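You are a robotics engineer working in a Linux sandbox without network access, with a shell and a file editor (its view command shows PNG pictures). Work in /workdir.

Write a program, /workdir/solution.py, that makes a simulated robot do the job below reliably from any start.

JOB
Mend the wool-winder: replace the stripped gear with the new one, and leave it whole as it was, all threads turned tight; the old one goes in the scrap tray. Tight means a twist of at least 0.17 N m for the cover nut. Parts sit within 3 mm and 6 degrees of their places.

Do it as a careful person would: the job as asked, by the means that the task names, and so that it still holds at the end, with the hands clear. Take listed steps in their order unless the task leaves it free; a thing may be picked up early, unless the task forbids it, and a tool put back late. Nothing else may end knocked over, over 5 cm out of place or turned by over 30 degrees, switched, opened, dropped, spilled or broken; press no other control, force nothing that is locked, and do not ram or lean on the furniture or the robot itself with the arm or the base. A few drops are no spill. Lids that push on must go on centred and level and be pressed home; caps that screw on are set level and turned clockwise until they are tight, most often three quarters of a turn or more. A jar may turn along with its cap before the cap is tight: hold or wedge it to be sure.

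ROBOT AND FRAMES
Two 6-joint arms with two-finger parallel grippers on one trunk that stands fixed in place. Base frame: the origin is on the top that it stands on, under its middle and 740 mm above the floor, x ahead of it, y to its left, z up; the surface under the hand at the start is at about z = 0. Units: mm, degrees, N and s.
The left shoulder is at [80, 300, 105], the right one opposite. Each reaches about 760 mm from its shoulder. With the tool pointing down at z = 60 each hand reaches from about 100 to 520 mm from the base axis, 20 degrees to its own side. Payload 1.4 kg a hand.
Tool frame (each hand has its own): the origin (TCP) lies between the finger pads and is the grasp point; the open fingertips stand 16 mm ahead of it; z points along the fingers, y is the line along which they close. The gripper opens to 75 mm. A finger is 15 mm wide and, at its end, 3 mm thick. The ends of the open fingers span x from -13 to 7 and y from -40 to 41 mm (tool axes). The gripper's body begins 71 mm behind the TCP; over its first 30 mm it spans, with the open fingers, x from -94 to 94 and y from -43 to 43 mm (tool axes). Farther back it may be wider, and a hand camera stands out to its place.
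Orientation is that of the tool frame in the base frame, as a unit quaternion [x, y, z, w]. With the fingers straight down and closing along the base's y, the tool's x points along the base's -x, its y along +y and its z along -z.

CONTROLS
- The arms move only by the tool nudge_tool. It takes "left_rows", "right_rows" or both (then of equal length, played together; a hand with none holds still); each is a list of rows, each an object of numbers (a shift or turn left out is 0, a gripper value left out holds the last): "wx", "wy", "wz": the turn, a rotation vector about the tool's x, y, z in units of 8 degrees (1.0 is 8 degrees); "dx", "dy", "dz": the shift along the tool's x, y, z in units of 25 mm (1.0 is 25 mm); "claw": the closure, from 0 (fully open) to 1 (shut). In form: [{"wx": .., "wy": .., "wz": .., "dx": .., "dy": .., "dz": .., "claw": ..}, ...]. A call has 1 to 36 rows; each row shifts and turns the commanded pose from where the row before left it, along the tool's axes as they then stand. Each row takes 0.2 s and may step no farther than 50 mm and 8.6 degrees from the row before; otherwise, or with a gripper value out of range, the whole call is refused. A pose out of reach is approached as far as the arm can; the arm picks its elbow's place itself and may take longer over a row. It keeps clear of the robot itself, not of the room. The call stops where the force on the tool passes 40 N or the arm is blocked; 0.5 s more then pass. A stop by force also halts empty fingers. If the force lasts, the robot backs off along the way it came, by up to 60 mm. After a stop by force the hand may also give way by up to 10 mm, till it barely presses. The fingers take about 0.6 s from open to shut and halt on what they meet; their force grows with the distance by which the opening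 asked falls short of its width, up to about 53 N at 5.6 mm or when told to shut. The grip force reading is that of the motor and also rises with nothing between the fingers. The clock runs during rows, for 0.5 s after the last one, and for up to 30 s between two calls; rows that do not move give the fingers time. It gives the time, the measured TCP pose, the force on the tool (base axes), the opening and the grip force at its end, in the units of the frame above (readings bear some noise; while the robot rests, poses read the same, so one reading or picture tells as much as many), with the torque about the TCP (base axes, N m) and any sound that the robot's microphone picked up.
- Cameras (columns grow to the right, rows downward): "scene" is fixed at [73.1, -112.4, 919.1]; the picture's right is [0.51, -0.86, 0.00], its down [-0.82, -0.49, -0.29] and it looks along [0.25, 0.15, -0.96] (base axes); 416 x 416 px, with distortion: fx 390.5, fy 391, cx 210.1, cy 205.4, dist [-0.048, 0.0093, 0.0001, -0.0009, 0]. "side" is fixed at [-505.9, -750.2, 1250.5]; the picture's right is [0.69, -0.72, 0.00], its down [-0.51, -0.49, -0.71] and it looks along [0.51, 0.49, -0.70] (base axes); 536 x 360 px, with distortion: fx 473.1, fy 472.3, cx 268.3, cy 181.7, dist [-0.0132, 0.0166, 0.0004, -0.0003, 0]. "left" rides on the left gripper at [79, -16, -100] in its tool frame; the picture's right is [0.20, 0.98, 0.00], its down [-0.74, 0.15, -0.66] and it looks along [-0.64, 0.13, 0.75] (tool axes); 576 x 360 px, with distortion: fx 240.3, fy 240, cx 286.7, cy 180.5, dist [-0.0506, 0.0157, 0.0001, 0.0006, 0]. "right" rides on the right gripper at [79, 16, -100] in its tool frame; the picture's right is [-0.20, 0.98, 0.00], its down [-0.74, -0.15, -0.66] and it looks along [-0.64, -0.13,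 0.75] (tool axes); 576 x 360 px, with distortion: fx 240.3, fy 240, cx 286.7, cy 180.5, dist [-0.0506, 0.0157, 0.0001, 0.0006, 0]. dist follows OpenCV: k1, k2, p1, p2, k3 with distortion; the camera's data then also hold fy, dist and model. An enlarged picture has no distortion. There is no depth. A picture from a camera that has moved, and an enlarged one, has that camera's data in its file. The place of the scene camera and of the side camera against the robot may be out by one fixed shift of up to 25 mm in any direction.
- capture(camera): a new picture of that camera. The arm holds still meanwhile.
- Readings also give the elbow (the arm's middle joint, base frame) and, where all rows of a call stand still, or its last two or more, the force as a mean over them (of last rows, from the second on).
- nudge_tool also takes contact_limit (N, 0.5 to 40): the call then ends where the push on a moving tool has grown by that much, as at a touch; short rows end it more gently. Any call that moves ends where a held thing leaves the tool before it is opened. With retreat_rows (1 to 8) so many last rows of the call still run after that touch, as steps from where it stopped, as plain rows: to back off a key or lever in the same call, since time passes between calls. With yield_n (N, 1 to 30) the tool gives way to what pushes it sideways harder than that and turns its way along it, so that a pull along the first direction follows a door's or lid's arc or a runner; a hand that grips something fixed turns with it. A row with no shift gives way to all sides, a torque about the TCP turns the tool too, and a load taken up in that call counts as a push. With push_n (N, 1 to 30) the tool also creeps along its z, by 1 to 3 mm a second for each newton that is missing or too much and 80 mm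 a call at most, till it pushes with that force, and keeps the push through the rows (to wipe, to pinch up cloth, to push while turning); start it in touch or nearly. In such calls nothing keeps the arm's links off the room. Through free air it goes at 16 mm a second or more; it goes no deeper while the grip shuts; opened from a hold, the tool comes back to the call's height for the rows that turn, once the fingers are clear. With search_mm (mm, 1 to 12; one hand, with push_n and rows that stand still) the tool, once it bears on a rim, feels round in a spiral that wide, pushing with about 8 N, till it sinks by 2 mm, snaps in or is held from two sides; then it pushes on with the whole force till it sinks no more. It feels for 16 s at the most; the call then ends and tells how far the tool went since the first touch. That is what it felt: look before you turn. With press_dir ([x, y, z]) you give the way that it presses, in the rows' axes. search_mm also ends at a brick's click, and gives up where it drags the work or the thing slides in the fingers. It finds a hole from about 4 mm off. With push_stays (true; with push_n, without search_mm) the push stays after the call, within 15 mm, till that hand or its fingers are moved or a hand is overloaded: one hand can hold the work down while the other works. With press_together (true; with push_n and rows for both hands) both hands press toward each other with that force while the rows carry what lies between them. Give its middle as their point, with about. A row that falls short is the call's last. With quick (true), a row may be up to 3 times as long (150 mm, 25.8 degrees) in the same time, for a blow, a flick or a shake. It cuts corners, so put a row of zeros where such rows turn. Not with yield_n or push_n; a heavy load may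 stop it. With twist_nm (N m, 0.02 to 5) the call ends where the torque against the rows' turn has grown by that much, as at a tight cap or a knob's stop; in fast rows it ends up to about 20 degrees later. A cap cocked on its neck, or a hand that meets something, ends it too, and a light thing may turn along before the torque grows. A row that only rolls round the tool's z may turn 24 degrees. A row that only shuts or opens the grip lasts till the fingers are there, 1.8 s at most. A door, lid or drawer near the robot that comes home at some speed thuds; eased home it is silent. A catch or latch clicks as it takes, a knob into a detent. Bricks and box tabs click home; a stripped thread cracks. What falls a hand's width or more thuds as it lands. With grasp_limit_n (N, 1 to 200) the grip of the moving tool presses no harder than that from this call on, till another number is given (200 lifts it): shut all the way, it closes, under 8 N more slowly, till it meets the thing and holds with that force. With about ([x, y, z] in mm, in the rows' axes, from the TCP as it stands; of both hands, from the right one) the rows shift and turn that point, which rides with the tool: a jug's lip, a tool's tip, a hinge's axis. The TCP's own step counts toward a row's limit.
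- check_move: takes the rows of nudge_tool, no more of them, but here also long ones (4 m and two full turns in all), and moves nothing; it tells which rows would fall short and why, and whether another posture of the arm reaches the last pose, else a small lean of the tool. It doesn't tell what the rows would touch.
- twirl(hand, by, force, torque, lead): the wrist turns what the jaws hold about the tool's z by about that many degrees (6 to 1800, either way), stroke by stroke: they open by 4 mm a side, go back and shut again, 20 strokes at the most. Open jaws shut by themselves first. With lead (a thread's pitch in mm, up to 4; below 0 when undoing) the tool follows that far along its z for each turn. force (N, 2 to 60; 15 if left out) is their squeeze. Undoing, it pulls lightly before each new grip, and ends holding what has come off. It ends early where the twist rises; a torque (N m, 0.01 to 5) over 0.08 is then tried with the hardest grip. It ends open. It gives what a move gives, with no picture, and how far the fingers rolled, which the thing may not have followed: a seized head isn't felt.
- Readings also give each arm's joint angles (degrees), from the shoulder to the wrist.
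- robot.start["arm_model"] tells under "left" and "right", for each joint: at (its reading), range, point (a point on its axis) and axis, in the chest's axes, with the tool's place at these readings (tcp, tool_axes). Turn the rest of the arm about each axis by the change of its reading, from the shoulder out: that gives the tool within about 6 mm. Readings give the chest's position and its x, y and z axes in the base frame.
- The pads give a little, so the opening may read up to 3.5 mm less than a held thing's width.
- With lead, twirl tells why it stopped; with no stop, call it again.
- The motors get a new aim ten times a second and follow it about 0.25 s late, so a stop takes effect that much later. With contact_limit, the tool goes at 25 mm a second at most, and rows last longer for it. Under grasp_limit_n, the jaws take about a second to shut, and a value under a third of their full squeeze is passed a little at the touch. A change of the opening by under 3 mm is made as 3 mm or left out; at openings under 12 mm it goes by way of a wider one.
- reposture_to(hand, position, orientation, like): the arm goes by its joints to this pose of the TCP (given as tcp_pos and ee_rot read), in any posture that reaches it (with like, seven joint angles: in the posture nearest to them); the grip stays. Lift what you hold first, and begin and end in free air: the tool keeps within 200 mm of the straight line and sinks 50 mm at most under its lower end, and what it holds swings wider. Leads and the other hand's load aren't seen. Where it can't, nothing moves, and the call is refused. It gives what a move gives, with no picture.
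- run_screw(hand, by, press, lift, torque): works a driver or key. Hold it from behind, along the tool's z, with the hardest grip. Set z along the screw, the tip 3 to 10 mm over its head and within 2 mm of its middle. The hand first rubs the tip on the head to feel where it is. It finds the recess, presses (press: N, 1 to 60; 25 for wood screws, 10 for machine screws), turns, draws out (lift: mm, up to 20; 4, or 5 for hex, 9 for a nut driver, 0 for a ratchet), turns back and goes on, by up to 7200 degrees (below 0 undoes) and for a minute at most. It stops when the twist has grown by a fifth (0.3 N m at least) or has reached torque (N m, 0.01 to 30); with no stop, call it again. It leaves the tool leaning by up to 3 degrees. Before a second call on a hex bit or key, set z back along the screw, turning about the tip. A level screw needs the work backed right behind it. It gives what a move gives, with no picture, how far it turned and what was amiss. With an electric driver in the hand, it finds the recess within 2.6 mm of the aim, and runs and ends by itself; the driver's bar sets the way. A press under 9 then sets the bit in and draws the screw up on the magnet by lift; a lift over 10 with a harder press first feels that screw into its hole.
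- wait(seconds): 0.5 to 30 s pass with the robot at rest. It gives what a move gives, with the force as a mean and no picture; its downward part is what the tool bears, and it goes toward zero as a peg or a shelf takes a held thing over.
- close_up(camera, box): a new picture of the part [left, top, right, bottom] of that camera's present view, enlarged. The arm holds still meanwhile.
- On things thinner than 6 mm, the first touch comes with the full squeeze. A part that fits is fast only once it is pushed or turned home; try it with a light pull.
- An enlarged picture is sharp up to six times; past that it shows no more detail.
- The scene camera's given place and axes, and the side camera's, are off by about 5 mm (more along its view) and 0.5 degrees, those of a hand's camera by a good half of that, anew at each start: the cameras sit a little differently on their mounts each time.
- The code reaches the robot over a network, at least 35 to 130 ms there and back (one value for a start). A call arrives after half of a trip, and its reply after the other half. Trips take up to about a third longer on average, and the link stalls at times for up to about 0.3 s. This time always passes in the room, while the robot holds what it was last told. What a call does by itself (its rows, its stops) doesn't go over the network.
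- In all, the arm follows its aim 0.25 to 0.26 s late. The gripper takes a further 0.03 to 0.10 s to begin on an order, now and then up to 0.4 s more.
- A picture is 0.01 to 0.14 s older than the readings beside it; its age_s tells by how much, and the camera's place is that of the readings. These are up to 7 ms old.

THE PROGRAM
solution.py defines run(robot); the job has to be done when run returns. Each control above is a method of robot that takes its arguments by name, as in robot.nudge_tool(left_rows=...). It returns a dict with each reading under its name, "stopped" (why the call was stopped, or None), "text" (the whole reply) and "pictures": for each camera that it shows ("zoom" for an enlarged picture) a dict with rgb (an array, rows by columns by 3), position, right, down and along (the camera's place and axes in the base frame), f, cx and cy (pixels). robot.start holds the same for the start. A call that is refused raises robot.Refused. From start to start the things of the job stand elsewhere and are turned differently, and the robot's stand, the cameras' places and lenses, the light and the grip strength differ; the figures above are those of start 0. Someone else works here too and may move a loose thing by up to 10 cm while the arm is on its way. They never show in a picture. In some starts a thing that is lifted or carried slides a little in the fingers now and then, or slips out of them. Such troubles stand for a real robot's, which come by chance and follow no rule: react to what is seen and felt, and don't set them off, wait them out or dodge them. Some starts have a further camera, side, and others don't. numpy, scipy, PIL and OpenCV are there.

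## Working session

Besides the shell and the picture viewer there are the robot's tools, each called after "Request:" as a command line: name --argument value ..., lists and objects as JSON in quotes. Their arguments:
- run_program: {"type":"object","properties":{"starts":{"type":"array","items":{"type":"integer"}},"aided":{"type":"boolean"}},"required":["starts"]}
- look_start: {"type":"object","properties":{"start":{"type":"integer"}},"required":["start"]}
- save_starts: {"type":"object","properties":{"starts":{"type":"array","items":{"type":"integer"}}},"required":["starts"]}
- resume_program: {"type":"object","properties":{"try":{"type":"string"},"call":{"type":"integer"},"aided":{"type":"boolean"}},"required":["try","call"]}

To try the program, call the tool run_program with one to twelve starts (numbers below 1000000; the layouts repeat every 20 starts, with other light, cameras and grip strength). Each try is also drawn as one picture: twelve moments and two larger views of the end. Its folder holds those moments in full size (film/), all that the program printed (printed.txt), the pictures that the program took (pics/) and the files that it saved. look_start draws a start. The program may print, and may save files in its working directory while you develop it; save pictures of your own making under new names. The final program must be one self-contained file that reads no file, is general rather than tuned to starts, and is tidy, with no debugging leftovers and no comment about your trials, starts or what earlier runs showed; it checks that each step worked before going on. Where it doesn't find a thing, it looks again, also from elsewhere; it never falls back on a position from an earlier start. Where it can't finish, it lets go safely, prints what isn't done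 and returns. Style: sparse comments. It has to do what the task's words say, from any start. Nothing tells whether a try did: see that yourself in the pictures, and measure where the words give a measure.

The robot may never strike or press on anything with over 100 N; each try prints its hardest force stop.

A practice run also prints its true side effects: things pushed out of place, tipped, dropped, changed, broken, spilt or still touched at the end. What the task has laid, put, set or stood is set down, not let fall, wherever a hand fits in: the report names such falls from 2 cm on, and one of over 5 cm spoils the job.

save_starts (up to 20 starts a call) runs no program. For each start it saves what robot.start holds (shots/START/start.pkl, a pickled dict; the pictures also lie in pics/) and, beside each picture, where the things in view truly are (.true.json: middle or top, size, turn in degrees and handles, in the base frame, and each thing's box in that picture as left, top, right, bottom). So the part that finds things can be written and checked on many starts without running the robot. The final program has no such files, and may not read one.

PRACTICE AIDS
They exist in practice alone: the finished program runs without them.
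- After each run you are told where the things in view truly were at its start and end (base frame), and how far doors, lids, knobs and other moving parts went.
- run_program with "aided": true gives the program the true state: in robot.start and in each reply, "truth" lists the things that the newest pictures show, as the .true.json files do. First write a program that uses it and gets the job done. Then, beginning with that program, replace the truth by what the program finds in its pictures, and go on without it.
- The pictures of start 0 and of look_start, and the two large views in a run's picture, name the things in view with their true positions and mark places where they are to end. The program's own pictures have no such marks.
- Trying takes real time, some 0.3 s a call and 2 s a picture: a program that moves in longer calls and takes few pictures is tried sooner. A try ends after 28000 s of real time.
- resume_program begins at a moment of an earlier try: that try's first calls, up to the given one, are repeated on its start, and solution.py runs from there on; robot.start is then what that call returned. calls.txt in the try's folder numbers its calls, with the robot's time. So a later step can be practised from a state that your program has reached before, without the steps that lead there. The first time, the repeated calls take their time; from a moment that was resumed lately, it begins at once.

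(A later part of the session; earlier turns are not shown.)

```bash
cd /workdir && cat src/g_bench.py
```

```text
# ---------------------------------------------------------------- the bench

class Part:
    """T is its pose in the frame of its holder: the winder, an arm or, with None, the bench.

    holds: the heights and widths at which it can be gripped, the usual one first. It goes onto a peg that ends
    at the height peg, and looks the same after a turn by period. It counts as lost till it is seen to rest well.
    """

    def __init__(self, name, solids, seat=np.eye(4), holds=((0, 0),), peg=0.0, period=360):
        self.name, self.solids, self.seat, self.holds, self.width = name, solids, seat, holds, holds[0][1]
        self.peg, self.period, self.holder, self.T, self.lost, self.fast = peg, period, 'winder', seat, False, False
        self.skin, self.hulls = skin_of(solids), [planes_of(solid.points) for solid in solids]
        self.height, self.half = self.skin[:, 2].max(), np.abs(self.skin[:, :2]).max(0)
        self.long, self.look = self.half[0] > 2 * self.half[1], solids[0].look
        self.yaws = (90, 270) if self.long else range(0, 360, 10)
        plain = [solid for solid in solids if solid.look == self.look]
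        self.chunks, body = [chunk for solid in plain for chunk in solid.chunks], skin_of(plain)
        inner, top = (0.85 * body + 0.15 * body.mean(0))[::len(body) // 50 + 1], body[0, 2]
        self.marks = [(self.look, True, inner), (self.look, False, outline(*self.half + 6 + top / 2, top / 2, 24))]

    def grasp(self, yaw, pitch=0, height=None):
        at = flat(HANDLE_X * self.long, 0, self.holds[0][0] if height is None else height, yaw)
        return at @ frame(R=turn((0, pitch, 0))) @ downward((0, 0, 10), 0)

    def standoff(self, grasp):
        """How far back from a grasp the fingertips are clear of the part."""
        return max(26, 24 - put(inv(grasp), self.skin)[:, 2].min())


class Bench:
    """Where everything is, and the looks that keep it known."""

    def __init__(self, robot):
        self.robot, self.belief = robot, Belief()
        self.left, self.right = self.arms = [Arm(robot, self.belief, name) for name in ('left', 'right')]
        self.left.other, self.right.other = self.right, self.left
        self.base, self.tray = Part('base', BASE), Part('scrap tray', TRAY)
        self.cover = Part('cover', COVER, flat(np.mean(STUD_X), 0, COVER_FOOT), [(12.5, 9.5)], HUB_TOP)
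        self.nuts = [Part('cover nut', NUT, flat(x, 0, NUT_FOOT), [(11, 24), (7, 24)], STUD_TOP, 36) for x in STUD_X]
        self.wheel = Part('hand wheel', WHEEL, flat(DRIVE_X, 0, 46.4), [(7.5, 53.5)], HUB_TOP)
        self.cone = Part('cone', CONE, flat(SPINDLE_X, 0, 46.4), [(38, 30)], HUB_TOP)
        self.old, self.new = (Part(name, solids, flat(IDLER_X, 0, 20, 7.5), [(17.2, 15.5), (8, 35)], PIN_TOP, 15)
                              for name, solids in (('stripped gear', OLD_GEAR), ('new gear', NEW_GEAR)))
        self.parts = [self.base, self.cover, *self.nuts, self.wheel, self.cone, self.old, self.new, self.tray]
        self.new.holder = self.tray.holder = None
        self.board = flat(0, 0, -999)

    def pose_of(self, part):
        if part.holder is None:
            return part.T
        return (self.belief.winder() if part.holder == 'winder' else part.holder.pose()) @ part.T

    def assign(self, part, holder, T=None):
        """Note the part's holder, and its pose in the base frame if that has changed."""
        T = self.pose_of(part) if T is None else T
        for arm in self.arms:
            arm.held = part if arm is holder else None if arm.held is part else arm.held
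        part.holder, part.T = holder, np.eye(4)
        part.T = inv(self.pose_of(part)) @ T

    def off_seat(self, part):
        """How far a part is beside its seat and over it, and how much it leans."""
        T = inv(self.belief.winder() @ part.seat) @ self.pose_of(part)
        beside = norm(T[:2, 3]) + part.long * part.half[0] * abs(T[1, 0])
        return beside, T[2, 3], tilt_of(T)

    def seated(self, part):
        beside, over, lean = self.off_seat(part)
        say('   seat %.1f %.1f %.1f' % (beside, over, lean))
        return max(beside, over) < 2.8 and lean < 4

    def on_peg(self, part):
        beside, over, lean = self.off_seat(part)
        return beside < 6 and lean < 12 and part.seat[2, 3] + over < part.peg - 0.5

    def in_tray(self, part):
        T = inv(self.tray.T) @ self.pose_of(part)
        return part.holder is None and (np.abs(put(T, part.skin)) < (50, 42.5, 30)).all()

    def on_board(self, points):
        return (np.abs(put(inv(self.board), points)[..., :2]) < (372, 142)).all(-1)

    def obstacles(self, arm, skip=(), other_hand=True):
        points = [put(self.pose_of(part), part.skin) for part in self.parts
                  if part not in skip and part.holder is not arm]
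        points += [arm.other.skin()] * other_hand
        return np.vstack(points + [put(self.board, LEAFLET)])

    @staticmethod
    def clearance(points, poses, width, load=None, most=20.0):
        """How near the hand, and a part that it holds, comes to the points."""
        hulls, least = [solid.pieces[0] for solid in hand_solids(round(width))], most
        for T in poses:
            local = (points - T[:3, 3]) @ T[:3, :3]
            near = local[local[:, 2] < 16 + most]
            near = near[(np.abs(near[:, :2]) < (100 + most, 70 + most)).all(1)]
            least = min(least, gap_to(hulls, near))
            if load:
                near = put(inv(load.T), local)
                least = min(least, gap_to(load.hulls, near[near[:, 2] > -most]))
        return least

    def screens(self, camera, parts):
        """All that may hide the parts from a camera, in that camera's frame."""
        back = inv(camera)
        found = [(solid, back @ self.pose_of(part)) for part in self.parts if part not in parts
                 for solid in part.solids]
        return found + [(solid, back @ arm.pose()) for arm in self.arms for solid in finger_solids(round(arm.width))]

    def fit_winder(self, arm, rough=False):
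        """The winder's fit in the hand's camera or None, the point where it is surest, and the whole view."""
        winder = self.belief.winder()
        parts = [part for part in self.parts if part.holder == 'winder']
        solids = [(solid, part.T) for part in parts for solid in part.solids]
        centre = np.clip(put(inv(winder), arm.pose()[:3, 3]), (-110, -40, 40), (110, 40, 40))
        views = arm.look([(put(winder, (x, 0, 30)), 100) for x in (-95, -10, 85)])
        screens, fits = self.screens(arm.camera(), parts), []
        for span in (0, 20, 130)[rough:]:
            guess = inv(arm.camera()) @ winder
            if span:
                found, _ = search(views[0], arm.camera(), MARKS['base'], 0, winder[:2, 3], (span, span),
                                  yaw_of(winder) + np.linspace(-1, 1, 13) * (6 + span / 4), 3 + span / 20)
                guess = Fit(views[:1], solids, inv(arm.camera()) @ found, [10, 10, 10, 5, 5, 5], screens, centre,
                            (16, 8, 3)).T
            fits.append(Fit(views, solids, guess, [3, 3, 3, 1, 1, 1], screens, centre, (5, 2, 1)))
            if fits[-1].match > 0.6:
                break
        fit = max(fits, key=lambda fit: fit.match + 0.03 * (fit is fits[0]))
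        say('   winder tries' * (len(fits) > 1), ['%.2f' % f.match for f in fits], fit.count, skip=len(fits) < 2)
        return fit if fit.match > 0.45 and fit.count > 150 else None, centre, views[0]

    def sight_winder(self, arm, rough=False):
        """Bring the belief up to date from the hand's camera; False if that doesn't show the winder."""
        fit, centre, view = self.fit_winder(arm, rough)
        if fit:
            self.belief.update(arm, fit, centre)
            self.look_round(arm, view)
        return fit is not None

    def sight(self, arm, part, sigma=(3, 3, 3, 0.7, 0.7, 5)):
        """Bring a part's pose up to date from enlarged views; False if it isn't near where it was thought."""
        T, middle = self.pose_of(part), part.height / 2
        spots = [(x, 0, 5) for x in (-80, 0, 80)] if part.long else [(0, 0, middle)]
        views = arm.look([(put(T, spot), 10 + 2 * np.hypot(part.half[1], middle)) for spot in spots], False)
        solids, screens = [(solid, np.eye(4)) for solid in part.solids], self.screens(arm.camera(), [part])
        intact, phases = 0.72 if part is self.old else 1, [0]
        if part.period < 360:
            phases += [-part.period / 3, part.period / 3]
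        elif part is self.wheel and part.lost:
            phases = range(0, 360, 20)

        def best(offsets, sigma, reaches):
            guesses = [inv(arm.camera()) @ T @ twist(v) @ flat(0, 0, 0, yaw) for v, yaw in product(offsets, phases)]
            fits = [Fit(views, solids, guess, sigma, screens, (0, 0, middle), reaches[first:])
                    for guess, first in product(guesses, range(1 + part.long))]
            return max(fits, key=lambda fit: fit.match + 0.03 * (fit is fits[0]))

        fit = best(np.zeros((1, 6)), sigma, (4, 1.8, 0.8))
        if fit.match < 0.66 * intact:
            offsets = 4 * np.vstack([np.eye(6)[:4], -np.eye(6)[:4]])
            wide = best(offsets, np.maximum(sigma, (4, 4, 3, 3, 3, 4)), (6, 2.5, 0.8))
            say('   wide %.2f %.2f' % (fit.match, wide.match))
            fit = wide if wide.match > fit.match + 0.1 else fit
        say('   sight', self.robot.n, part.name, '%.2f' % fit.match, fit.count, untwist(inv(T) @ arm.camera() @ fit.T), brief(arm.camera() @ fit.T))
        keep_fit(self, arm, part, fit)
        seen = fit.match > 0.45 * intact and fit.count > 15
        if seen:
            self.assign(part, part.holder, arm.camera() @ fit.T)
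        return seen

    def marks_near(self, arm, part, view, span):
        yaws = yaw_of(part.T) + (np.linspace(-1, 1, 13) * (6 + span / 3) if part.long else np.zeros(1))
        return search(view, arm.camera(), part.marks, BOARD_TOP * self.on_board(part.T[:3, 3]), part.T[:2, 3],
                      (span, span), yaws, 4, self.screens(arm.camera(), [part]))

    def spot(self, arm, part, view, span):
        """Seek a loose part in the hand's view, that far round its last place."""
        last, (part.T, score) = part.T, self.marks_near(arm, part, view, span)
        say('   spot', part.name, span, '%.2f' % score, brief(part.T), 'was', brief(last))
        if score > 0.25 and self.sight(arm, part, (5, 5, 5, 1, 1, 8)):
            return True
        part.T = last
        return False

    def look_round(self, arm, view):
        """Seek anew the loose parts that the view ought to show and doesn't."""
        for part in self.parts:
            if part.holder is None and not part.lost and part is not self.tray:
                P = put(inv(arm.camera()) @ part.T, [(0, 0, part.height / 2)])
                if (P[0, 2] > 50 and view.inside(view.project(P), 25)[0]
                        and not any(hidden(solid, inv(T)[:3, 3], put(inv(T), P), 8)[0]
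                                    for solid, T in self.screens(arm.camera(), [part]))
                        and self.marks_near(arm, part, view, 8)[1] < 0.2):
                    self.spot(arm, part, view, 120)

    def sheet(self, view, camera, part, point):
        """A view made ready for seeking a part's shape. Pale parts have much the colour of the table."""
        colours = colour_map(view, part.look, self.screens(camera, [part]))
        if part.look in ('cream', 'white', 'metal'):
            rays = view.rays(np.indices(view.size).T.reshape(-1, 2)) @ camera[:3, :3].T
            spots = camera[:3, 3] + rays * (BOARD_TOP - camera[2, 3]) / np.minimum(rays[:, 2:], -0.01)
            colours[~self.on_board(spots).reshape(colours.shape)] = 0.3
        return Sheet(view, camera, colours, point, part.half[1] / 10)
```

```bash
cd /workdir && cat src/h_handling.py
```

```text
# ---------------------------------------------------------------- handling

class Handling(Bench):
    """Ways, grasps and free places, and taking up and setting down."""

    def __init__(self, robot):
        super().__init__(robot)
        self.headroom, self.blocked = 0, []

    def way(self, arm, start, goal):
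        """Poses of a way that goes up as little as clears everything, across and down."""
        points = self.obstacles(arm)
        least = max(T[2, 3] + max(0, 24 + self.headroom - arm.lowest(T, arm.held)) for T in (start, goal))
        if not arm.held and norm((goal - start)[:2, 3]) > 60:
            least = max(least, 110)
        for height, aside in product(np.arange(least, 260, 8), (0, 90)):
            ends = []
            for T in (start, goal):
                over = arm.leaned(raised(T, height - T[2, 3]))
                if aside and norm((T - arm.other.pose())[:3, 3]) < 250:
                    ends.append([raised(T, 20), arm.leaned(frame((0, aside * np.sign(arm.foot[1]), 20)) @ over)])
                else:
                    ends.append([T, over])
            first, last = ends[0][1], ends[1][1]
            if (self.clearance(points, arm.line(first, last, 12), arm.width, arm.held, 40) > 7 + self.headroom / 2
                    and all(self.clearance(arm.other.skin() if A is start or A is goal else points, arm.line(A, B, 12),
                                           arm.width, arm.held) > 4 for A, B in ends)):
                if arm.held and not aside and not self.headroom:
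                    low = self.sagging(arm, [first] + arm.line(first, last, 20), points, start, goal)
                    return arm.through([start, low[0]]) + low[1:] + arm.through([low[-1], goal])
                return arm.through([start, *ends[0], *ends[1][::-1], goal])
        raise Setback('there is no free way')

    def sagging(self, arm, poses, points, start, goal):
        """The poses of a carry, each as low as is clear, with gentle slopes between them."""
        needs = []
        for T in poses:
            while arm.lowest(T, arm.held) > 30 and self.clearance(points, [raised(T, -6)], arm.width, arm.held) > 16:
                T = raised(T, -6)
            needs.append(T[2, 3])
        needs[0], needs[-1] = max(needs[0], start[2, 3]), max(needs[-1], goal[2, 3])
        spots = np.array([T[:2, 3] for T in poses])
        heights = (needs - 0.7 * np.maximum(norm(spots[:, None] - spots, axis=2) - 20, 0)).max(1)
        return [raised(T, z - T[2, 3]) for T, z in zip(poses, heights)]

    def travel(self, arm, goal):
        start = arm.pose()
        near = norm((goal - start)[:2, 3]) < 15 and norm(turn_of(inv(start) @ goal)) < 10
        poses = arm.line(start, goal) if near else self.way(arm, start, goal)
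        if not arm.follow([arm.leaned(T) for T in poses[:-1]] + [goal]) or norm((arm.pose() - goal)[:3, 3]) > 12:
            self.headroom = 20
            raise Setback('the hand was stopped on its way')

    def rest(self, arm):
        side = np.sign(arm.foot[1])
        self.travel(arm, downward((210, side * 490, 150), side * 50))

    def make_way_for(self, arm):
        if abs(arm.other.pose()[1, 3]) < 470 or arm.other.pose()[2, 3] < 140:
            self.rest(arm.other)

    def viewpoints(self, arm, point, back, z, rolls):
        points = self.obstacles(arm, other_hand=False)
        poses = [downward(put(flat(point[0], point[1], z, yaw), (-back, 0, 0)), yaw)
                 for yaw in arm.azimuth(point) + np.array(rolls)]
        return [T for T in map(arm.leaned, poses) if norm(T[:2, 3] - arm.foot) > 110 and arm.slack(T) > 2
                and self.clearance(points, [T], arm.width, arm.held) > 6]

    @staticmethod
    def reaches(arm, T):
        return 100 < norm(T[:2, 3] - arm.foot) < 440

    @staticmethod
    def opening(width):
        return min(75, width + 20)

    def ease(self, arm, T, width, points):
        """How well the open hand gets to a pose and back from it: 1 with room to spare, below 0 not at all."""
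        room = self.clearance(points, [backed(T, mm) for mm in (0, 12, 25)], self.opening(width))
        return min(1, (room - 1.5) / 8, (min(arm.slack(T), arm.slack(raised(T, 20))) - 2) / 6)

    def easiest(self, arm, part, options):
        """Of the options, each with the tool's poses that it calls for, those that serve, the best first."""
        points, found = self.obstacles(arm, [part]), []
        for option, poses in options:
            ease = min(self.ease(arm, T, part.width, points) for T in poses)
            roll = max(abs(wrap(tool_yaw(T) - arm.azimuth(T[:3, 3]))) for T in poses)
            if ease > 0:
                found.append((ease - roll / 1000, option))
        if not found:
            part.lost = part.holder is not arm
            raise Setback(f'the hand has no room at the {part.name}')
        return [option for _, option in sorted(found, key=lambda item: -item[0])]

    def grasps(self, arm, part, places):
        """The grasps, in the part's frame, that serve at all these poses of it."""
        return self.easiest(arm, part, [(grasp, [T @ grasp for T in places]) for grasp in map(part.grasp, part.yaws)])

    def free_places(self, part, near, more=(), users=()):
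        """Poses where the part stands clear of all else and in the users' reach, the handiest first.

        They lie on the board or, for the parts that show up on wood, on the table just beyond its left end.
        """
        def cells(points):
            index = np.clip(np.round(points[..., 1::-1] / 4 + (37, 130)), 0, (74, 225)).astype(int)
            return index[..., 0], index[..., 1]

        back, surface, empty = inv(self.board), np.zeros((75, 226), np.uint8), np.ones((75, 226), np.uint8)
        surface[4:-4, 39:-4] = 1
        surface[4:-4, 1:35] = part in (self.wheel, self.cover, *self.nuts)
        for other, T in [(other, self.pose_of(other)) for other in self.parts if other is not part] + list(more):
            empty[cells(put(back @ T, other.skin))] = 0
        inside, free = (4 * cv2.distanceTransform(area, cv2.DIST_L2, 5) for area in (surface, empty))
        spots = np.array([(x, y, -BOARD_TOP * (x < -370)) for x in range(-504, 361, 12) for y in range(-132, 133, 12)])
        for user in users:
            spots = spots[np.abs(norm(put(self.board, spots)[:, :2] - user.foot, axis=1) - 300) < 130]
        rim, found = part.skin[part.skin[:, 2] < 3][::3], []
        wanted = {self.cone: 65, self.cover: 25}.get(part, 40)
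        for swing in range(-90, 91, 15) if part.long else [0]:
            yaw = yaw_of(back @ self.pose_of(part)) + swing
            under = cells(spots[:, None] + rim @ turn((0, 0, yaw)).T)
            room, edge = free[under].min(1), inside[under].min(1)
            cost = norm(put(self.board, spots)[:, :2] - near, axis=1) + 6 * np.maximum(wanted - room, 0)
            cost += 4 * np.maximum(25 - edge, 0) - spots[:, 2] * (40 if part.long else 10) + abs(swing) / 3
            found += [(cost[k], self.board @ flat(*spots[k], yaw)) for k in np.flatnonzero((room > 14) & (edge > 5))]
        return [T for _, T in sorted(found, key=lambda item: item[0])]

    def roomy_place(self, part, near, users, kept):
        """The handiest free place at which each user's hand has room, or None."""
        points = [np.vstack([self.obstacles(arm, [part], False)] + [put(T, other.skin) for other, T in kept])
                  for arm in users]
        may_turn = part.period < 360 or (part.lost and not part.long)

        def handiest(arm, around, T):
            grasp, width = (inv(part.T), arm.gripped) if part.holder is arm else (part.grasp(90), part.width)
            turns = [arm.azimuth(T[:3, 3]) + roll - tool_yaw(T @ grasp) for roll in (0, 70, -70)]
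            options = [T @ flat(0, 0, 0, yaw) for yaw in turns] if may_turn else [T]
            return max(((self.ease(arm, P @ grasp, width, around), P) for P in options), key=lambda item: item[0])

        best, best_ease = None, 0
        for rank, T in enumerate(self.free_places(part, near, kept, users)):
            found = [handiest(arm, around, T) for arm, around in zip(users, points)]
            if min(ease for ease, _ in found) > best_ease:
                best, best_ease = found[0][1], min(ease for ease, _ in found)
            if best_ease > max(0, 0.999 - rank / 100):
                break
        return best

    def parking(self, arm, shared=False):
        """A place for what the arm holds that leaves room for the cover and for passing the gears between the arms."""
        part, kept = arm.held, list(self.blocked)
        if tilt_of(part.T) < 160:
            return self.righting(arm)
        if not shared and part not in (self.old, self.new) and self.new.holder != 'winder':
            place = self.roomy_place(self.new, (250, -40), self.arms, kept)
            kept += [(self.wheel, place)] * (place is not None)
        if self.cover.holder == self.old.holder == 'winder':
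            place = self.roomy_place(self.cover, self.belief.winder()[:2, 3], [self.left], kept)
            kept += [(self.cover, place)] * (place is not None)
        for count in range(len(kept), -1, -1):
            place = self.roomy_place(part, self.pose_of(part)[:2, 3], [arm] + [arm.other] * shared, kept[:count])
            if place is not None:
                return place
        raise Setback(f'there is no room for the {part.name}')

    def righting(self, arm):
        """A place for a part that is held askew: upright if the hand can lean so far, else on its side."""
        part, points, options = arm.held, self.obstacles(arm), []
        for pitch in range(-54, 55, 3):
            T = frame(R=turn((0, pitch, 0))) @ downward((0, 0, 0), 0)
            body, tilt = put(T @ part.T, part.skin), tilt_of(T @ part.T)
            T = frame(-np.r_[body.mean(0)[:2], body[:, 2].min()]) @ T
            if arm.lowest(T) > 2.5:
                options.append((tilt if tilt < 30 else 30 + abs(tilt - 92), T))
        near = arm.foot + 290 * unit(arm.pose()[:2, 3] - arm.foot)
        places = self.free_places(part, near, self.blocked, [arm])[:150:8]
        for (cost, T), place, roll in product(sorted(options, key=lambda item: item[0]), places, (0, 60, -60, 95, -95)):
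            tool = flat(*place[:3, 3], arm.azimuth(place[:3, 3]) + roll) @ T
            outward = (tool @ part.T)[:2, 2] @ unit(place[:2, 3] - arm.foot)
            if ((cost < 30 or outward < 0.2) and self.clearance(points, [tool], arm.width, part) > 14
                    and self.ease(arm, tool, arm.gripped, points) > 0.6):
                say('   righting', cost, roll, brief(tool), 'part tilt %.0f' % tilt_of(tool @ part.T))
                return tool @ part.T
        raise Setback(f'there is no room for the {part.name}')

    def locate(self, arm, part):
        arm.jaws(75)
        for T in self.viewpoints(arm, part.T[:3, 3], 40, 130, (0, 60, -60, 105, -105))[:2]:
            self.travel(arm, T)
            view = arm.look()[0]
            if self.spot(arm, part, view, 16) or self.spot(arm, part, view, 130):
                return self.look_round(arm, view)
        part.lost = True
        raise Setback(f'the {part.name} is not to be seen')

    def approach(self, arm, part, grasp, width):
        """Bring the open fingers round a part, by sight."""
        arm.jaws(self.opening(width))
        for _ in range(2):
            thought = self.pose_of(part)
            self.travel(arm, arm.leaned(backed(thought @ grasp, part.standoff(grasp))))
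            if part.lost:
                self.sight(arm, part, (3, 3, 3, 4, 4, 5))
            elif not (self.sight_winder(arm) if part.holder == 'winder' else self.sight(arm, part)):
                raise Setback(f'the {part.name} is not where it was')
            if norm((self.pose_of(part) - thought)[:3, 3]) < 6:
                break
        T = self.pose_of(part) @ grasp
        self.travel(arm, arm.leaned(backed(T, part.standoff(grasp) - 5)))
        for _ in range(3):
            arm.go(T, 4, contact_limit=8)
            if (arm.pose() - T)[2, 3] < 3:
                break
        else:
            part.lost = True
            raise Setback(f'the hand does not get down to the {part.name}')
        if not arm.stopped:
            arm.settle(T)
        say('   at grasp', untwist(inv(T) @ arm.pose()), arm.force)

    @staticmethod
    def grip(arm, part, width, force):
        arm.jaws(0, force)
        arm.gripped = arm.width
        if abs(arm.width - width) > 3.5:
            say('   width', arm.width)
            part.lost = True
            raise Setback(f'the fingers have missed the {part.name}')

    def seize(self, arm, part, grasp, width=None):
        self.approach(arm, part, grasp, width or part.width)
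        self.grip(arm, part, width or part.width, 40)
        self.assign(part, arm)
        part.T[1, 3] -= put(part.T, grasp[:3, 3])[1]

    def sight_held(self, arm):
        return self.sight(arm, arm.held, (1.2, 1.2, 1.2, 1, 1, 4)) or self.sight(arm, arm.held, (5, 5, 5, 8, 8, 8))

    def check_grip(self, arm):
        if not self.sight_held(arm):
            self.headroom = 20
            raise Setback(f'the {arm.held.name} has shifted in the fingers')

    @staticmethod
    def lift(arm, mm):
        """Raise the hand gently; if something holds it back, it returns."""
        start = arm.pose()
        if any(arm.go(arm.leaned(raised(start, mm)), 2, contact_limit=8) for _ in range(3)):
            return True
        arm.go(start, 2)
        return False

    def pick_up(self, arm, part, place=None):
        """Take a loose part; if it lies too far off, the other arm fetches it first."""
        if not self.reaches(arm, part.T):
            if not self.reaches(arm.other, part.T):
                part.lost = True
                raise Setback(f'the {part.name} is out of reach')
            self.pick_up(arm.other, part)
            self.set_down(arm.other, self.parking(arm.other, True))
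        self.make_way_for(arm)
        self.locate(arm, part)
        if not self.reaches(arm, part.T) and self.reaches(arm.other, part.T):
            raise Setback(f'the {part.name} lies too far off')
        self.seize(arm, part, self.grasps(arm, part, [part.T] + [place] * (place is not None))[0])
        arm.go(raised(arm.pose(), 16))
        self.check_grip(arm)

    def let_go(self, arm, holder):
        part, grasp = arm.held, inv(arm.held.T)
        self.assign(part, holder)
        part.lost, self.blocked = True, []
        arm.jaws(self.opening(arm.gripped))
        arm.go(arm.leaned(backed(arm.pose(), part.standoff(grasp))))

    def set_down(self, arm, place):
        part = arm.held
        self.blocked.append((part, place))
        self.travel(arm, raised(place @ inv(part.T), 18 + self.headroom))
        unsure = not self.sight_held(arm)
        T = place @ inv(part.T)
        self.travel(arm, raised(T, 11 + self.headroom))
        if not -11 < arm.lower(T, 14) < 9 + 15 * unsure:
            raise Setback(f'the {part.name} does not come to stand at its place')
        self.let_go(arm, None)
        if not self.sight(arm, part) or tilt_of(part.T) > 8:
            raise Setback(f'the {part.name} does not stand upright yet')
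        part.lost = False
        tell(self, part.name, cam=arm.name)

    def offer(self, arm, seat):
        """Bring the held part square over its peg, by sight; gives the tool's pose for its seat."""
        part = arm.held
        for height in [HUB_TOP + 12] + [part.peg + 2.5] * 4:
            over = raised(seat, height - seat[2, 3])
            goal = arm.leaned(self.belief.winder() @ over @ inv(part.T))
            self.travel(arm, goal)
            arm.settle(goal, 0.3)
            if not self.sight_winder(arm):
                raise Setback('the winder is not to be seen')
            self.check_grip(arm)
            miss = untwist(inv(self.belief.winder() @ over) @ self.pose_of(part))
            say('   offer', height, miss)
            if height < HUB_TOP + 12 and norm(miss[:2]) + np.radians(abs(miss[5])) * part.half[0] / 2 < 0.7:
                break
        return self.belief.winder() @ seat @ inv(part.T)

    def slip_on(self, arm, seat):
        """Lower the held part onto its peg, trying anew if it lands on the peg's end; gives the tool's pose for its seat."""
        part = arm.held
        for _ in range(3):
            T = self.offer(arm, seat)
            if arm.lower(T, 2) < part.peg - seat[2, 3] - 1.5:
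                return T
        raise Setback(f'the {part.name} does not go onto its peg')
```

```bash
cd /workdir && cat src/h_seeking.py
```

```text
# ---------------------------------------------------------------- seeking and recovering

class Seeking(Handling):
    """Finding things anew, and putting right what has gone wrong."""

    def __init__(self, robot):
        super().__init__(robot)
        self.scene_shift = None

    def scene(self):
        """The scene camera's view with the arms out of it, and that camera's pose."""
        for arm in self.arms:
            self.rest(arm)
        view = View(self.robot.capture(camera='scene')['pictures']['scene'])
        return view, view.T if self.scene_shift is None else self.scene_shift @ view.T

    def survey(self, marks, z, yaws, step, scene=None):
        T, score = search(*(scene or self.scene()), marks, z, self.board[:2, 3], (190, 400), yaws, step)
        say('   survey %.2f' % score, brief(T))
        return T

    def find_winder(self):
        arm = self.left
        for afresh in (False, True):
            if afresh:
                yaws = yaw_of(self.belief.winder()) + np.arange(-60, 61, 10)
                self.belief.set_winder(self.survey(MARKS['base'], 0, yaws, 12))
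            self.make_way_for(arm)
            for T in self.viewpoints(arm, self.belief.winder()[:3, 3], 40, 155, (0, 45, -45))[:2]:
                self.travel(arm, T)
                if self.sight_winder(arm, afresh):
                    return
        raise Setback('the winder is not to be seen')

    def seen_on_peg(self, part):
        arm, last, seat = self.left, self.pose_of(part), self.belief.winder() @ part.seat
        if norm((last - seat)[:2, 3]) < 40:
            guess = flat(*seat[:3, 3] + (0, 0, 2), yaw_of(seat if part.long else last))
            self.assign(part, 'winder', guess)
            arm.jaws(75)
            for T in self.viewpoints(arm, seat[:3, 3], 10, seat[2, 3] + part.height + 40, (0, 60, -60, 100, -100))[:2]:
                self.travel(arm, T)
                if self.sight_winder(arm) and self.sight(arm, part, (1.5, 1.5, 4, 2, 2, 4)) and self.on_peg(part):
                    return True
        self.assign(part, None, last)
        return False

    def candidates(self, part):
        """Points where the scene camera shows something like the part, the likeliest first."""
        sheet, found = self.sheet(*self.scene(), part, self.board[:3, 3]), []
        turns = attitudes([0], 20, range(0, 180, 10)) if part.long else attitudes((0, 95), 20)
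        for x, y in product(range(-420, 421, 120), (-150, -30, 90)):
            middle = put(self.board, (x, y, 25))
            score, _, spot = match_shape([sheet], part.chunks, turns, middle, (60, 60, 24), 4, BOARD_TOP, 45)[0]
            found.append((score - max(0, norm(spot[:2] - part.T[:2, 3]) - 120) / 700, spot))
        found.sort(key=lambda item: -item[0])
        say('   candidates', [('%.2f' % s, p) for s, p in found[:4]])
        spots = [spot for _, spot in found[:3]] + [put(part.T, (0, 0, part.height / 2))]
        return [spot for k, spot in enumerate(spots) if all(norm((spot - other)[:2]) > 25 for other in spots[:k])]

    def examine(self, part, point):
        """How well the part's shape shows near a point, seen from three sides, its pose there and the arm used."""
        arm = min(self.arms, key=lambda arm: max(norm(point[:2] - arm.foot), 420))
        self.make_way_for(arm)
        arm.jaws(75)
        sheets = []
        for T in self.viewpoints(arm, point, 55, 135, (0, 85, -85, 45, -45, 110, -110))[:3]:
            self.travel(arm, T)
            views = arm.look([] if part.long else [(point, 80 + np.hypot(2 * part.half[1], part.height))], part.long)
            sheets += [self.sheet(view, arm.camera(), part, point) for view in views]
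        keep_sheets(self, part, point, sheets)
        if len(sheets) < 2:
            return 0, part.T, arm
        return *self.likeliest_pose(part, point, sheets), arm

    def likeliest_pose(self, part, point, sheets):
        ground, step = BOARD_TOP * self.on_board(point), part.half[1] / 6
        yaws = yaw_of(part.T) + np.arange(-80, 91, 10) if part.long else [yaw_of(part.T)]
        top = 180 if part in (self.cone, self.old, self.new) else 30 if part.long else 90
        turns, found = attitudes(range(0, top + 1, 30), 30, yaws), []
        middle = np.r_[point[:2], ground + 36]
        for score, T, spot in match_shape(sheets, part.chunks, turns, middle, (36, 36, 36), step, ground, 60)[:4]:
            for degrees in (12, 8, 5, 3):
                turns = [T[:3, :3] @ turn(degrees * np.array(v))
                         for v in product((0, -1, 1), (0, -1, 1), (0, -0.5, 0.5) if part.long else [0])]
                score, T, spot = match_shape(sheets, part.chunks, turns, spot, (9, 9, 9), step / 2, ground, 60)[0]
            found.append((score, T))
        say('   shapes', [('%.2f' % s, brief(T), '%.0f' % tilt_of(T)) for s, T in found])
        return max(found, key=lambda item: item[0])

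    def find(self, part):
        for point in self.candidates(part):
            score, T, arm = self.examine(part, point)
            if score > 0.55:
                part.T = T
                self.sight(arm, part, (3, 3, 3, 4, 4, 5))
                return
        raise Setback(f'the {part.name} is nowhere to be seen')

    def any_grasp(self, part):
        """An arm, a grasp and its width for a part that lies anyhow, as near along its axis as can be."""
        ground, options = BOARD_TOP * self.on_board(part.T[:3, 3]), []
        for (height, width), yaw, pitch in product(part.holds, part.yaws, range(-135, 136, 5)):
            grasp = part.grasp(yaw, pitch, height)
            T = part.T @ grasp
            if tilt_of(T) > 126:
                options.append((abs(pitch) + 0.3 * (180 - tilt_of(T)) + 20 * abs(T[2, 1]), grasp, width))
        points, found = [self.obstacles(arm, [part], False) for arm in self.arms], []
        for cost, grasp, width in sorted(options, key=lambda item: item[0]):
            if found and cost > min(item[0] for item in found):
                break
            T = part.T @ grasp
            hand = put(T, np.vstack([solid.points for solid in hand_solids(round(self.opening(width)))]))
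            if hand[:, 2].min() > ground + 1 and self.clearance(part.skin, [grasp], width + 6) > 0.3:
                for arm, around in zip(self.arms, points):
                    ease = self.ease(arm, T, width, around) if norm(T[:2, 3] - arm.foot) > 130 else 0
                    if ease > 0:
                        found.append((cost + 10 * (1 - ease) + 2 * (arm is self.right), arm, grasp, width))
        if not found:
            raise Setback(f'the hands have no room at the {part.name}')
        return min(found, key=lambda item: item[0])[1:]

    def retrieve(self, part):
        """Find a lost part and, unless it is on its peg or scrapped, stand it at a free place."""
        if not self.seen_on_peg(part):
            self.find(part)
            tell(self, part.name)
            if self.on_peg(part):
                self.assign(part, 'winder')
            elif not (part is self.old and self.in_tray(part)):
                arm, grasp, width = self.any_grasp(part)
                say('   fetch', arm.name, 'pitch %.0f' % (180 - tilt_of(grasp)), brief(part.T @ grasp), width)
                self.make_way_for(arm)
                self.seize(arm, part, grasp, width)
                if not self.lift(arm, 20):
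                    self.let_go(arm, None)
                    raise Setback(f'the {part.name} is caught')
                self.sight_held(arm)
                self.set_down(arm, self.parking(arm))
                if part is self.cone:
                    part.T = flat(*part.T[:3, 3], yaw_of(self.belief.winder()))
        part.lost = False

    def free_hands(self):
        for arm in self.arms:
            part = arm.held
            if arm.emptied():
                T = self.pose_of(part)
                self.assign(part, None, flat(*T[:2, 3], BOARD_TOP, yaw_of(T)))
                part.lost, self.blocked = True, []
            arm.relax()
            if arm.held and self.on_peg(part):
                self.let_go(arm, 'winder')
                continue
            if not arm.held and arm.width > 5:
                arm.jaws(min(75, arm.width + 10))
            rise = np.clip(150 - arm.pose()[2, 3], 0, 10 if arm.held else 25)
            arm.go(arm.leaned(raised(arm.pose(), rise)), 3, contact_limit=10)
        for arm in self.arms:
            if arm.held:
                self.make_way_for(arm)
                self.set_down(arm, self.parking(arm))

    def recover(self):
        self.free_hands()
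        if self.scene_shift is not None:
            self.find_winder()
        for part in self.parts:
            if part.lost:
                self.retrieve(part)
```

```bash
cd /workdir && cat src/i_job.py
```

```text
# ---------------------------------------------------------------- the job

class Job(Seeking):
    def __init__(self, robot):
        super().__init__(robot)
        self.span, self.unseen = (0, 0), 0

    def prepare(self):
        """Find the things in the scene camera, then learn the hands' cameras and the arms' errors."""
        self.scene_shift = None
        for arm in self.arms:
            arm.jaws(75)
        scene = self.scene()
        self.board, score = search(*scene, MARKS['board'], BOARD_TOP, (300, 0), (100, 200), range(-102, -77, 4), 8)
        say('   board %.2f' % score)
        if score < 0.2:
            raise Setback('the board is not to be seen')
        surveyed = self.survey(MARKS['base'] + MARKS['winder'], 0, range(-180, 180, 10), 12, scene)
        self.tray.T = self.survey(MARKS['tray'], BOARD_TOP, range(-180, 0, 12), 10, scene)
        self.new.T = self.survey(MARKS['new gear'], BOARD_TOP, [0], 5, scene)
        self.belief.set_winder(surveyed)
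        for arm in self.arms:
            for y in (400, 340, 280):
                self.travel(arm, downward((230, y * np.sign(arm.foot[1]), 150), 0))
                if arm.find_fingertips():
                    break
            else:
                raise Setback('a camera does not show its fingertips')
        for arm, x, back, roll in ((self.left, -40, 40, 0), (self.left, -90, 40, 45), (self.left, 40, 40, -45),
                                   (self.right, 60, 110, 0), (self.right, 100, 70, -50)):
            self.make_way_for(arm)
            for T in self.viewpoints(arm, put(self.belief.winder(), (x, 0, 0)), back, 155, [roll]):
                self.travel(arm, T)
                fit, centre, _ = self.fit_winder(arm, roll == 0)
                if fit:
                    self.belief.update(arm, fit, centre)
                elif roll == 0:
                    raise Setback('the winder is not to be seen')
        self.rest(self.right)
        shift = self.scene_shift = frame((self.belief.winder() - surveyed)[:3, 3])
        self.board, self.tray.T, self.new.T = shift @ self.board, shift @ self.tray.T, shift @ self.new.T

    def hold_poses(self, arm, spots, hands):
        """Poses in which the shut hand bears on the winder: (merit, room from the other hand, pose, tip)."""
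        points = np.vstack([put(self.pose_of(part), part.skin) for part in self.parts] + [put(self.board, LEAFLET)])
        others, found = np.vstack([put(T, hand_skin(75)) for T in hands]), []
        for (rank, spot), lean, swing, roll in product(enumerate(put(self.belief.winder(), spots)), range(20, 61, 10),
                                                       range(-60, 61, 20), range(-100, 101, 25)):
            R = turn((0, 0, arm.azimuth(spot) + swing)) @ turn((0, -lean, 0)) @ downward(spot, roll - swing)[:3, :3]
            tip = np.r_[np.clip(-30 * R[2, :2], (-4, -2.5), (5, 2.5)), 16]
            T = frame(spot - R @ tip, R)
            room = self.clearance(others, [T, raised(T, 20)], 0, most=50)
            ease = min(1, (room - 5) / 25)
            if ease > 0.2:
                ease = min(ease, (self.clearance(points, [raised(T, 12), raised(T, 30)], 0) - 3) / 5)
            if ease > 0.2:
                ease = min(ease, (min(arm.slack(T), arm.slack(raised(T, 30))) - 2) / 8)
            if ease > 0.2:
                found.append((ease * (1.2 - lean / 100 - abs(swing) / 1000 - rank / 6), room, T, tip))
        return sorted(found, key=lambda item: -item[0])

    def allowed_together(self, hold, grasp):
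        """Whether the robot lets its hands come as near each other as that."""
        closer = frame(4 * unit((grasp - hold)[:3, 3]) - (0, 0, 3)) @ hold
        right = self.right.rows(self.right.line(self.right.pose(), closer, 150, 40), split=False)
        left = self.left.rows([raised(grasp, -2)], split=False)
        still = [{'dz': 0.0}]
        reply = self.robot.check_move(left_rows=still * len(right) + left, right_rows=right + still)
        say('   check', len(right), reply['text'][:300].replace('\n', ' | '))
        return f'row {len(right)}' not in reply['text'] and f'row {len(right) + 1}' not in reply['text']

    def hold_down(self, spots, grasp):
        """The right hand presses the winder to the board."""
        arm, winder, least = self.right, self.belief.winder(), 0
        arm.jaws(0, 20)
        for _, room, T, tip in self.hold_poses(arm, spots, [grasp, raised(grasp, 26)]):
            if room > least:
                say('   hold', room, brief(T), put(inv(winder) @ T, tip))
                if self.allowed_together(T, grasp):
                    break
                least = min(room + 2, 49)
        else:
            raise Setback('there is no room to hold the winder down')
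        for height in (70, 25):
            self.travel(arm, arm.leaned(raised(self.belief.winder() @ inv(winder) @ T, height)))
            self.sight_winder(arm)
        T = self.belief.winder() @ inv(winder) @ T
        arm.go(raised(T, 6))
        arm.settle(raised(T, 6), 0.8)
        if abs(arm.lower(T, 7)) > 5:
            raise Setback('the right hand has missed the winder')
        T = arm.pose()
        for force in (8, 16, 24):
            arm.bear(T, -force, tip)

    def pull_off(self, part, spots):
        if part.holder != 'winder':
            return
        arm, other, seated = self.left, self.right, self.pose_of(part)
        self.make_way_for(arm)
        grasps = self.grasps(arm, part, [seated])
        grasp = min(grasps[:len(grasps) * 3 // 4 + 1], key=lambda G: put(G, hand_skin(75))[:, 0].max())
        arm.jaws(self.opening(part.width))
        self.travel(arm, arm.leaned(backed(seated @ grasp, part.standoff(grasp))))
        if not self.sight_winder(arm) or norm((self.pose_of(part) - seated)[:3, 3]) > 10:
            raise Setback('the winder is not where it was')
        self.hold_down(spots, seated @ grasp)
        self.seize(arm, part, grasp)
        T, arm.heard = arm.pose(), ''
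        for force in range(4, 45, 4):
            if not other.strain or other.force[2] < 7:
                raise Setback('the right hand does not hold the winder down')
            arm.bear(T, force)
            if 'pop' in arm.heard or (arm.pose() - T)[2, 3] > 7 or arm.force[2] < -28:
                break
        if 'pop' not in arm.heard and arm.force[2] < -5:
            raise Setback(f'the {part.name} does not come off')
        arm.strain = None
        arm.go(raised(T, 22), 4)
        tell(self, 'base', part.name)
        other.relax()
        other.go(raised(other.pose(), 12), 4)
        self.rest(other)
        self.check_grip(arm)
        self.set_down(arm, self.parking(arm))

    def lift_off(self, part, shared=False):
        if part.holder != 'winder':
            return
        arm = self.left
        self.make_way_for(arm)
        self.seize(arm, part, self.grasps(arm, part, [self.pose_of(part)])[0])
        if not self.lift(arm, part.peg + 6 - part.seat[2, 3]):
            raise Setback(f'the {part.name} sticks')
        self.check_grip(arm)
        self.set_down(arm, self.parking(arm, shared))

    def sight_tray(self, arm):
        view, tray = arm.look()[0], self.tray
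        T, score = search(view, arm.camera(), MARKS['tray'], BOARD_TOP, tray.T[:2, 3], (120, 120),
                          yaw_of(tray.T) + np.arange(-30, 31, 10), 8, self.screens(arm.camera(), [tray]))
        say('   tray', '%.2f' % score, brief(T), 'was', brief(tray.T))
        if score > 0.3:
            tray.T = T
        return score > 0.3

    def find_tray(self, arm):
        for T in self.viewpoints(arm, self.tray.T[:3, 3], -10, 115, (0, 60, -60, 105, -105))[:2]:
            self.travel(arm, T)
            if self.sight_tray(arm):
                return
        self.tray.T = self.survey(MARKS['tray'], BOARD_TOP, range(-180, 0, 12), 10)
        raise Setback('the scrap tray is not where it was')

    def scrap(self, part):
        arm = self.right
        if self.in_tray(part):
            return
        self.make_way_for(arm)
        self.find_tray(arm)
        self.pick_up(arm, part)
        places = [flat(*self.tray.T[:2, 3], BOARD_TOP + 4, yaw) for yaw in range(0, 360, 15)]
        place = self.easiest(arm, part, [(T, [T @ inv(part.T)]) for T in places])[0]
        self.travel(arm, raised(place @ inv(part.T), 32))
        if not self.sight_tray(arm) or norm((self.tray.T - place)[:2, 3]) > 12:
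            raise Setback('the scrap tray is not where it was')
        self.set_down(arm, place)
        if not self.in_tray(part):
            raise Setback(f'the {part.name} is not in the scrap tray')

    def check_seat(self, part):
        arm = self.left
        if not (self.sight_winder(arm) and self.sight(arm, part, (1.5, 1.5, 2, 1, 1, 4)) and self.seated(part)):
            raise Setback(f'the {part.name} is not in its seat')
        tell(self, 'base', part.name)
        part.T, part.lost = part.seat @ flat(0, 0, 0, yaw_of(inv(part.seat) @ part.T)), False

    def lay_on(self, part):
        if part.holder == 'winder' and self.seated(part):
            return
        arm = self.left
        self.lift_off(part)
        self.pick_up(arm, part, self.belief.winder() @ part.seat if part.period == 360 else None)
        seats = [part.seat @ flat(0, 0, 0, yaw) for yaw in range(0, 360, part.period)]
        self.slip_on(arm, self.easiest(arm, part, [(S, [self.belief.winder() @ S @ inv(part.T)]) for S in seats])[0])
        self.let_go(arm, 'winder')
        self.check_seat(part)

    def press_on(self, part):
        arm = self.left
        if part.holder == 'winder':
            self.seize(arm, part, self.grasps(arm, part, [self.pose_of(part)])[0])
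            T, arm.heard = arm.pose(), ''
        else:
            self.pick_up(arm, part, self.belief.winder() @ part.seat)
            T, arm.heard = self.slip_on(arm, part.seat), ''
        for force in range(4, 41, 4):
            home = 'snap' in arm.heard
            arm.bear(raised(T, (arm.pose() - T)[2, 3]), -force)
            if home or arm.force[2] > 30:
                break
        arm.relax()
        self.let_go(arm, 'winder')
        self.check_seat(part)

    def nut_grasp(self, nut, yaw, rise=None):
        rise = np.clip(nut.T[2, 3] - NUT_FOOT, 0, THREAD) if rise is None else rise
        return downward(put(self.belief.winder() @ nut.seat @ nut.grasp(0), (0, 0, -rise)), yaw)

    def plan_strokes(self, nut, around=None):
        """Find the tool's yaws between which the hand can turn a nut: the widest span, or that around a yaw."""
        arm, points, spans = self.left, self.obstacles(self.left, [nut]), [[]]
        points = points[points[:, 2] > NUT_FOOT + 1]
        for yaw in arm.azimuth(put(self.belief.winder(), nut.seat[:3, 3])) + np.arange(-120, 121, 4):
            low, high = (self.nut_grasp(nut, yaw, rise) for rise in (0, THREAD))
            if self.clearance(points, [low], nut.width + 8) > 6 and min(arm.slack(low), arm.slack(high)) > 3.5:
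                spans[-1].append(yaw)
            else:
                spans.append([])
        spans = [span for span in spans if len(span) > 7 and (around is None or span[0] < around < span[-1])]
        if not spans:
            raise Setback('the hand has no room to turn the cover nut')
        widest = max(spans, key=len)
        self.span, self.unseen = (widest[0], widest[-1]), 0
        say('   span %.0f %.0f' % self.span)

    def grip_nut(self, nut, sense, firm):
        """Take a new grip, from which the hand can turn a nut farthest one way; gives its pose and that angle."""
        arm = self.left
        arm.jaws(nut.width + 8)
        if self.unseen > 450:
            self.sight_winder(arm)
            self.plan_strokes(nut, np.mean(self.span))
        first, last = self.span[::sense]
        T = self.nut_grasp(nut, first)
        arm.go(T)
        arm.settle(T, 0.8, 2)
        self.grip(arm, nut, nut.width, 200 if firm else 25)
        return T, last - first

    def turn_nut(self, nut, T, by, push=0.0, **options):
        """Turn the gripped nut from the tool's pose T along its thread; gives the last pose aimed at."""
        arm, stud = self.left, frame(put(self.belief.winder(), nut.seat[:3, 3]))
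        poses = [stud @ flat(0, 0, PITCH * angle / 360, angle) @ inv(stud) @ T
                 for angle in np.linspace(0, by, int(abs(by) / 8.2) + 2)[1:]]
        arm.follow([arm.bearing(P, np.array([0, 0, -push])) for P in poses] if push else poses, T, **options)
        turned = by / 2 + wrap(tool_yaw(arm.pose()) - tool_yaw(T) - by / 2)
        nut.T = nut.T @ flat(0, 0, PITCH * turned / 360, turned)
        self.unseen += abs(turned) + 450 * (norm((arm.pose() - poses[-1])[:2, 3]) > 2.5)
        say('   turned %.0f of %.0f rise %.2f' % (turned, by, nut.T[2, 3] - NUT_FOOT), (arm.pose() - poses[-1])[:3, 3], arm.force, arm.torque, arm.width)
        return poses[-1]

    def nut_comes_off(self, nut):
        """Try to lift the nut; the camera tells whether the winder stays behind."""
        arm, start = self.left, self.left.pose()
        if not self.lift(arm, 11):
            return False
        fit, _, _ = self.fit_winder(arm)
        say('   lifted', fit and (arm.camera() @ fit.T @ nut.seat)[2, 3] - NUT_FOOT, arm.force)
        if fit and (arm.camera() @ fit.T @ nut.seat)[2, 3] < NUT_FOOT + 5:
            return True
        arm.go(start, 2)
        return False

    def unscrew(self, nut):
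        if nut.holder != 'winder':
            return
        arm, turned, tried = self.left, 0, -360
        nut.T = nut.seat @ flat(0, 0, np.clip(nut.T[2, 3] - NUT_FOOT, 0, THREAD), yaw_of(nut.T))
        self.make_way_for(arm)
        self.plan_strokes(nut)
        self.approach(arm, nut, inv(self.pose_of(nut)) @ self.nut_grasp(nut, np.mean(self.span)), nut.width)
        self.plan_strokes(nut, np.mean(self.span))
        (T, by), nut.fast = self.grip_nut(nut, 1, True), False
        while turned < 12 * 360:
            stiff = turned > 0 and arm.torque[2] < -0.18
            if (stiff or nut.T[2, 3] > NUT_FOOT + THREAD - 0.1) and turned > tried + 200:
                if self.nut_comes_off(nut):
                    break
                tried = turned
            if turned:
                T, by = self.grip_nut(nut, 1, stiff)
            T, turned = self.turn_nut(nut, T, by), turned + by
            nut.T[2, 3] = min(nut.T[2, 3], NUT_FOOT + THREAD)
        else:
            raise Setback('the cover nut does not come off')
        self.assign(nut, arm, arm.pose() @ inv(T) @ self.pose_of(nut))
        arm.jaws(0, 40)
        self.check_grip(arm)
        self.set_down(arm, self.parking(arm))

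    def tighten(self, nut, idle):
        """Creep on till the twist, less what the wrist reads when idle, is well over the one asked."""
        arm, felt = self.left, [0, 0]
        T, by = self.grip_nut(nut, -1, True)
        for step in range(int(-by / 2.5)):
            T = self.turn_nut(nut, T, -2.5)
            felt.append(arm.torque[2] - idle)
            if np.mean(felt[-3:]) > 1.5 * TIGHT:
                return True
            if step > 10 and np.mean(felt[-3:]) < 0.4 * TIGHT or step > 24:
                break
        return False

    def screw_on(self, nut):
        if nut.fast and nut.holder == 'winder' and self.seated(nut):
            return
        arm, idle, turned = self.left, [], 0
        self.unscrew(nut)
        self.pick_up(arm, nut)
        self.plan_strokes(nut)
        seat = nut.seat @ flat(0, 0, 0, self.span[1] - 4 - tool_yaw(self.belief.winder() @ nut.seat @ inv(nut.T)))
        T = self.slip_on(arm, seat)
        self.plan_strokes(nut, np.mean(self.span))
        T, by = raised(T, (arm.pose() - T)[2, 3]), -np.ptp(self.span) - wrap(tool_yaw(T) - self.span[1])
        self.assign(nut, 'winder', self.belief.winder() @ raised(seat, THREAD))
        while not nut.fast:
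            if turned > 12 * 360:
                raise Setback('the cover nut does not get tight')
            if turned:
                T, by = self.grip_nut(nut, -1, False)
            self.turn_nut(nut, T, by, 3.0 * (turned < 400), twist_nm=0.13)
            turned -= by
            if not arm.stopped and arm.torque[2] < 0.18:
                idle.append(arm.torque[2])
            else:
                nut.fast = self.tighten(nut, np.median(idle or [0.05]))
        nut.T[2, 3], nut.lost = NUT_FOOT, True
        arm.jaws(nut.width + 8)
        arm.go(raised(arm.pose(), 26))
        self.check_seat(nut)

    def withdraw(self):
        for arm in self.arms:
            self.rest(arm)

    def abandon(self):
        """Lower what is still held till it meets something, and let it go."""
        for arm in self.arms:
            if arm.held and not arm.emptied():
                arm.lower(raised(arm.pose(), -arm.lowest(arm.pose(), arm.held)), 10)
            if arm.held:
                self.let_go(arm, None)

    def attempt(self, step, things=(), remedy=None, tries=8):
        """Do a step; after a setback, apply the remedy and try anew."""
        for count in range(tries):
            try:
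                if count and remedy:
                    remedy()
                say('=====', step.__name__, getattr(things[0], 'name', '') if things else '', 'n', self.robot.n, 't %.0f' % self.robot.t, time.strftime('%H:%M:%S'))
                step(*things)
                self.headroom = 0
                checkpoint(self, step.__name__)
                return True
            except (Setback, self.robot.Refused, np.linalg.LinAlgError) as trouble:
                print('Setback:', trouble)
                say('SETBACK', trouble); tell(self, *[p.name for p in self.parts if p.lost or p in things or p is self.base]); checkpoint(self, 'setback')
        return False

    def plan(self):
        return [('find the things', self.prepare),
                ('take the cone off', self.pull_off, self.cone, [(112, -8, 19.7)]),
                ('take the hand wheel off', self.pull_off, self.wheel, [(47, 0, NUT_FOOT), (76, 0, NUT_FOOT + 18)]),
                *[('undo a cover nut', self.unscrew, nut) for nut in self.nuts],
                ('take the cover off', self.lift_off, self.cover),
                ('take the stripped gear out', self.lift_off, self.old, True),
                ('put it in the scrap tray', self.scrap, self.old),
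                ('fit the new gear', self.lay_on, self.new),
                ('put the cover on', self.lay_on, self.cover),
                *[('screw a cover nut tight', self.screw_on, nut) for nut in self.nuts],
                ('press the hand wheel on', self.press_on, self.wheel),
                ('press the cone on', self.press_on, self.cone)]

    def work(self, steps):
        while steps and self.attempt(steps[0][1], steps[0][2:], self.recover):
            steps.pop(0)
        if steps:
            print('Not done:', '; '.join(step[0] for step in steps))
            if not self.attempt(self.free_hands, tries=2):
                self.attempt(self.abandon, tries=2)
        self.attempt(self.withdraw, (), self.free_hands, 3)


def run(robot):
    job = Job(robot)
    job.work(job.plan())
```

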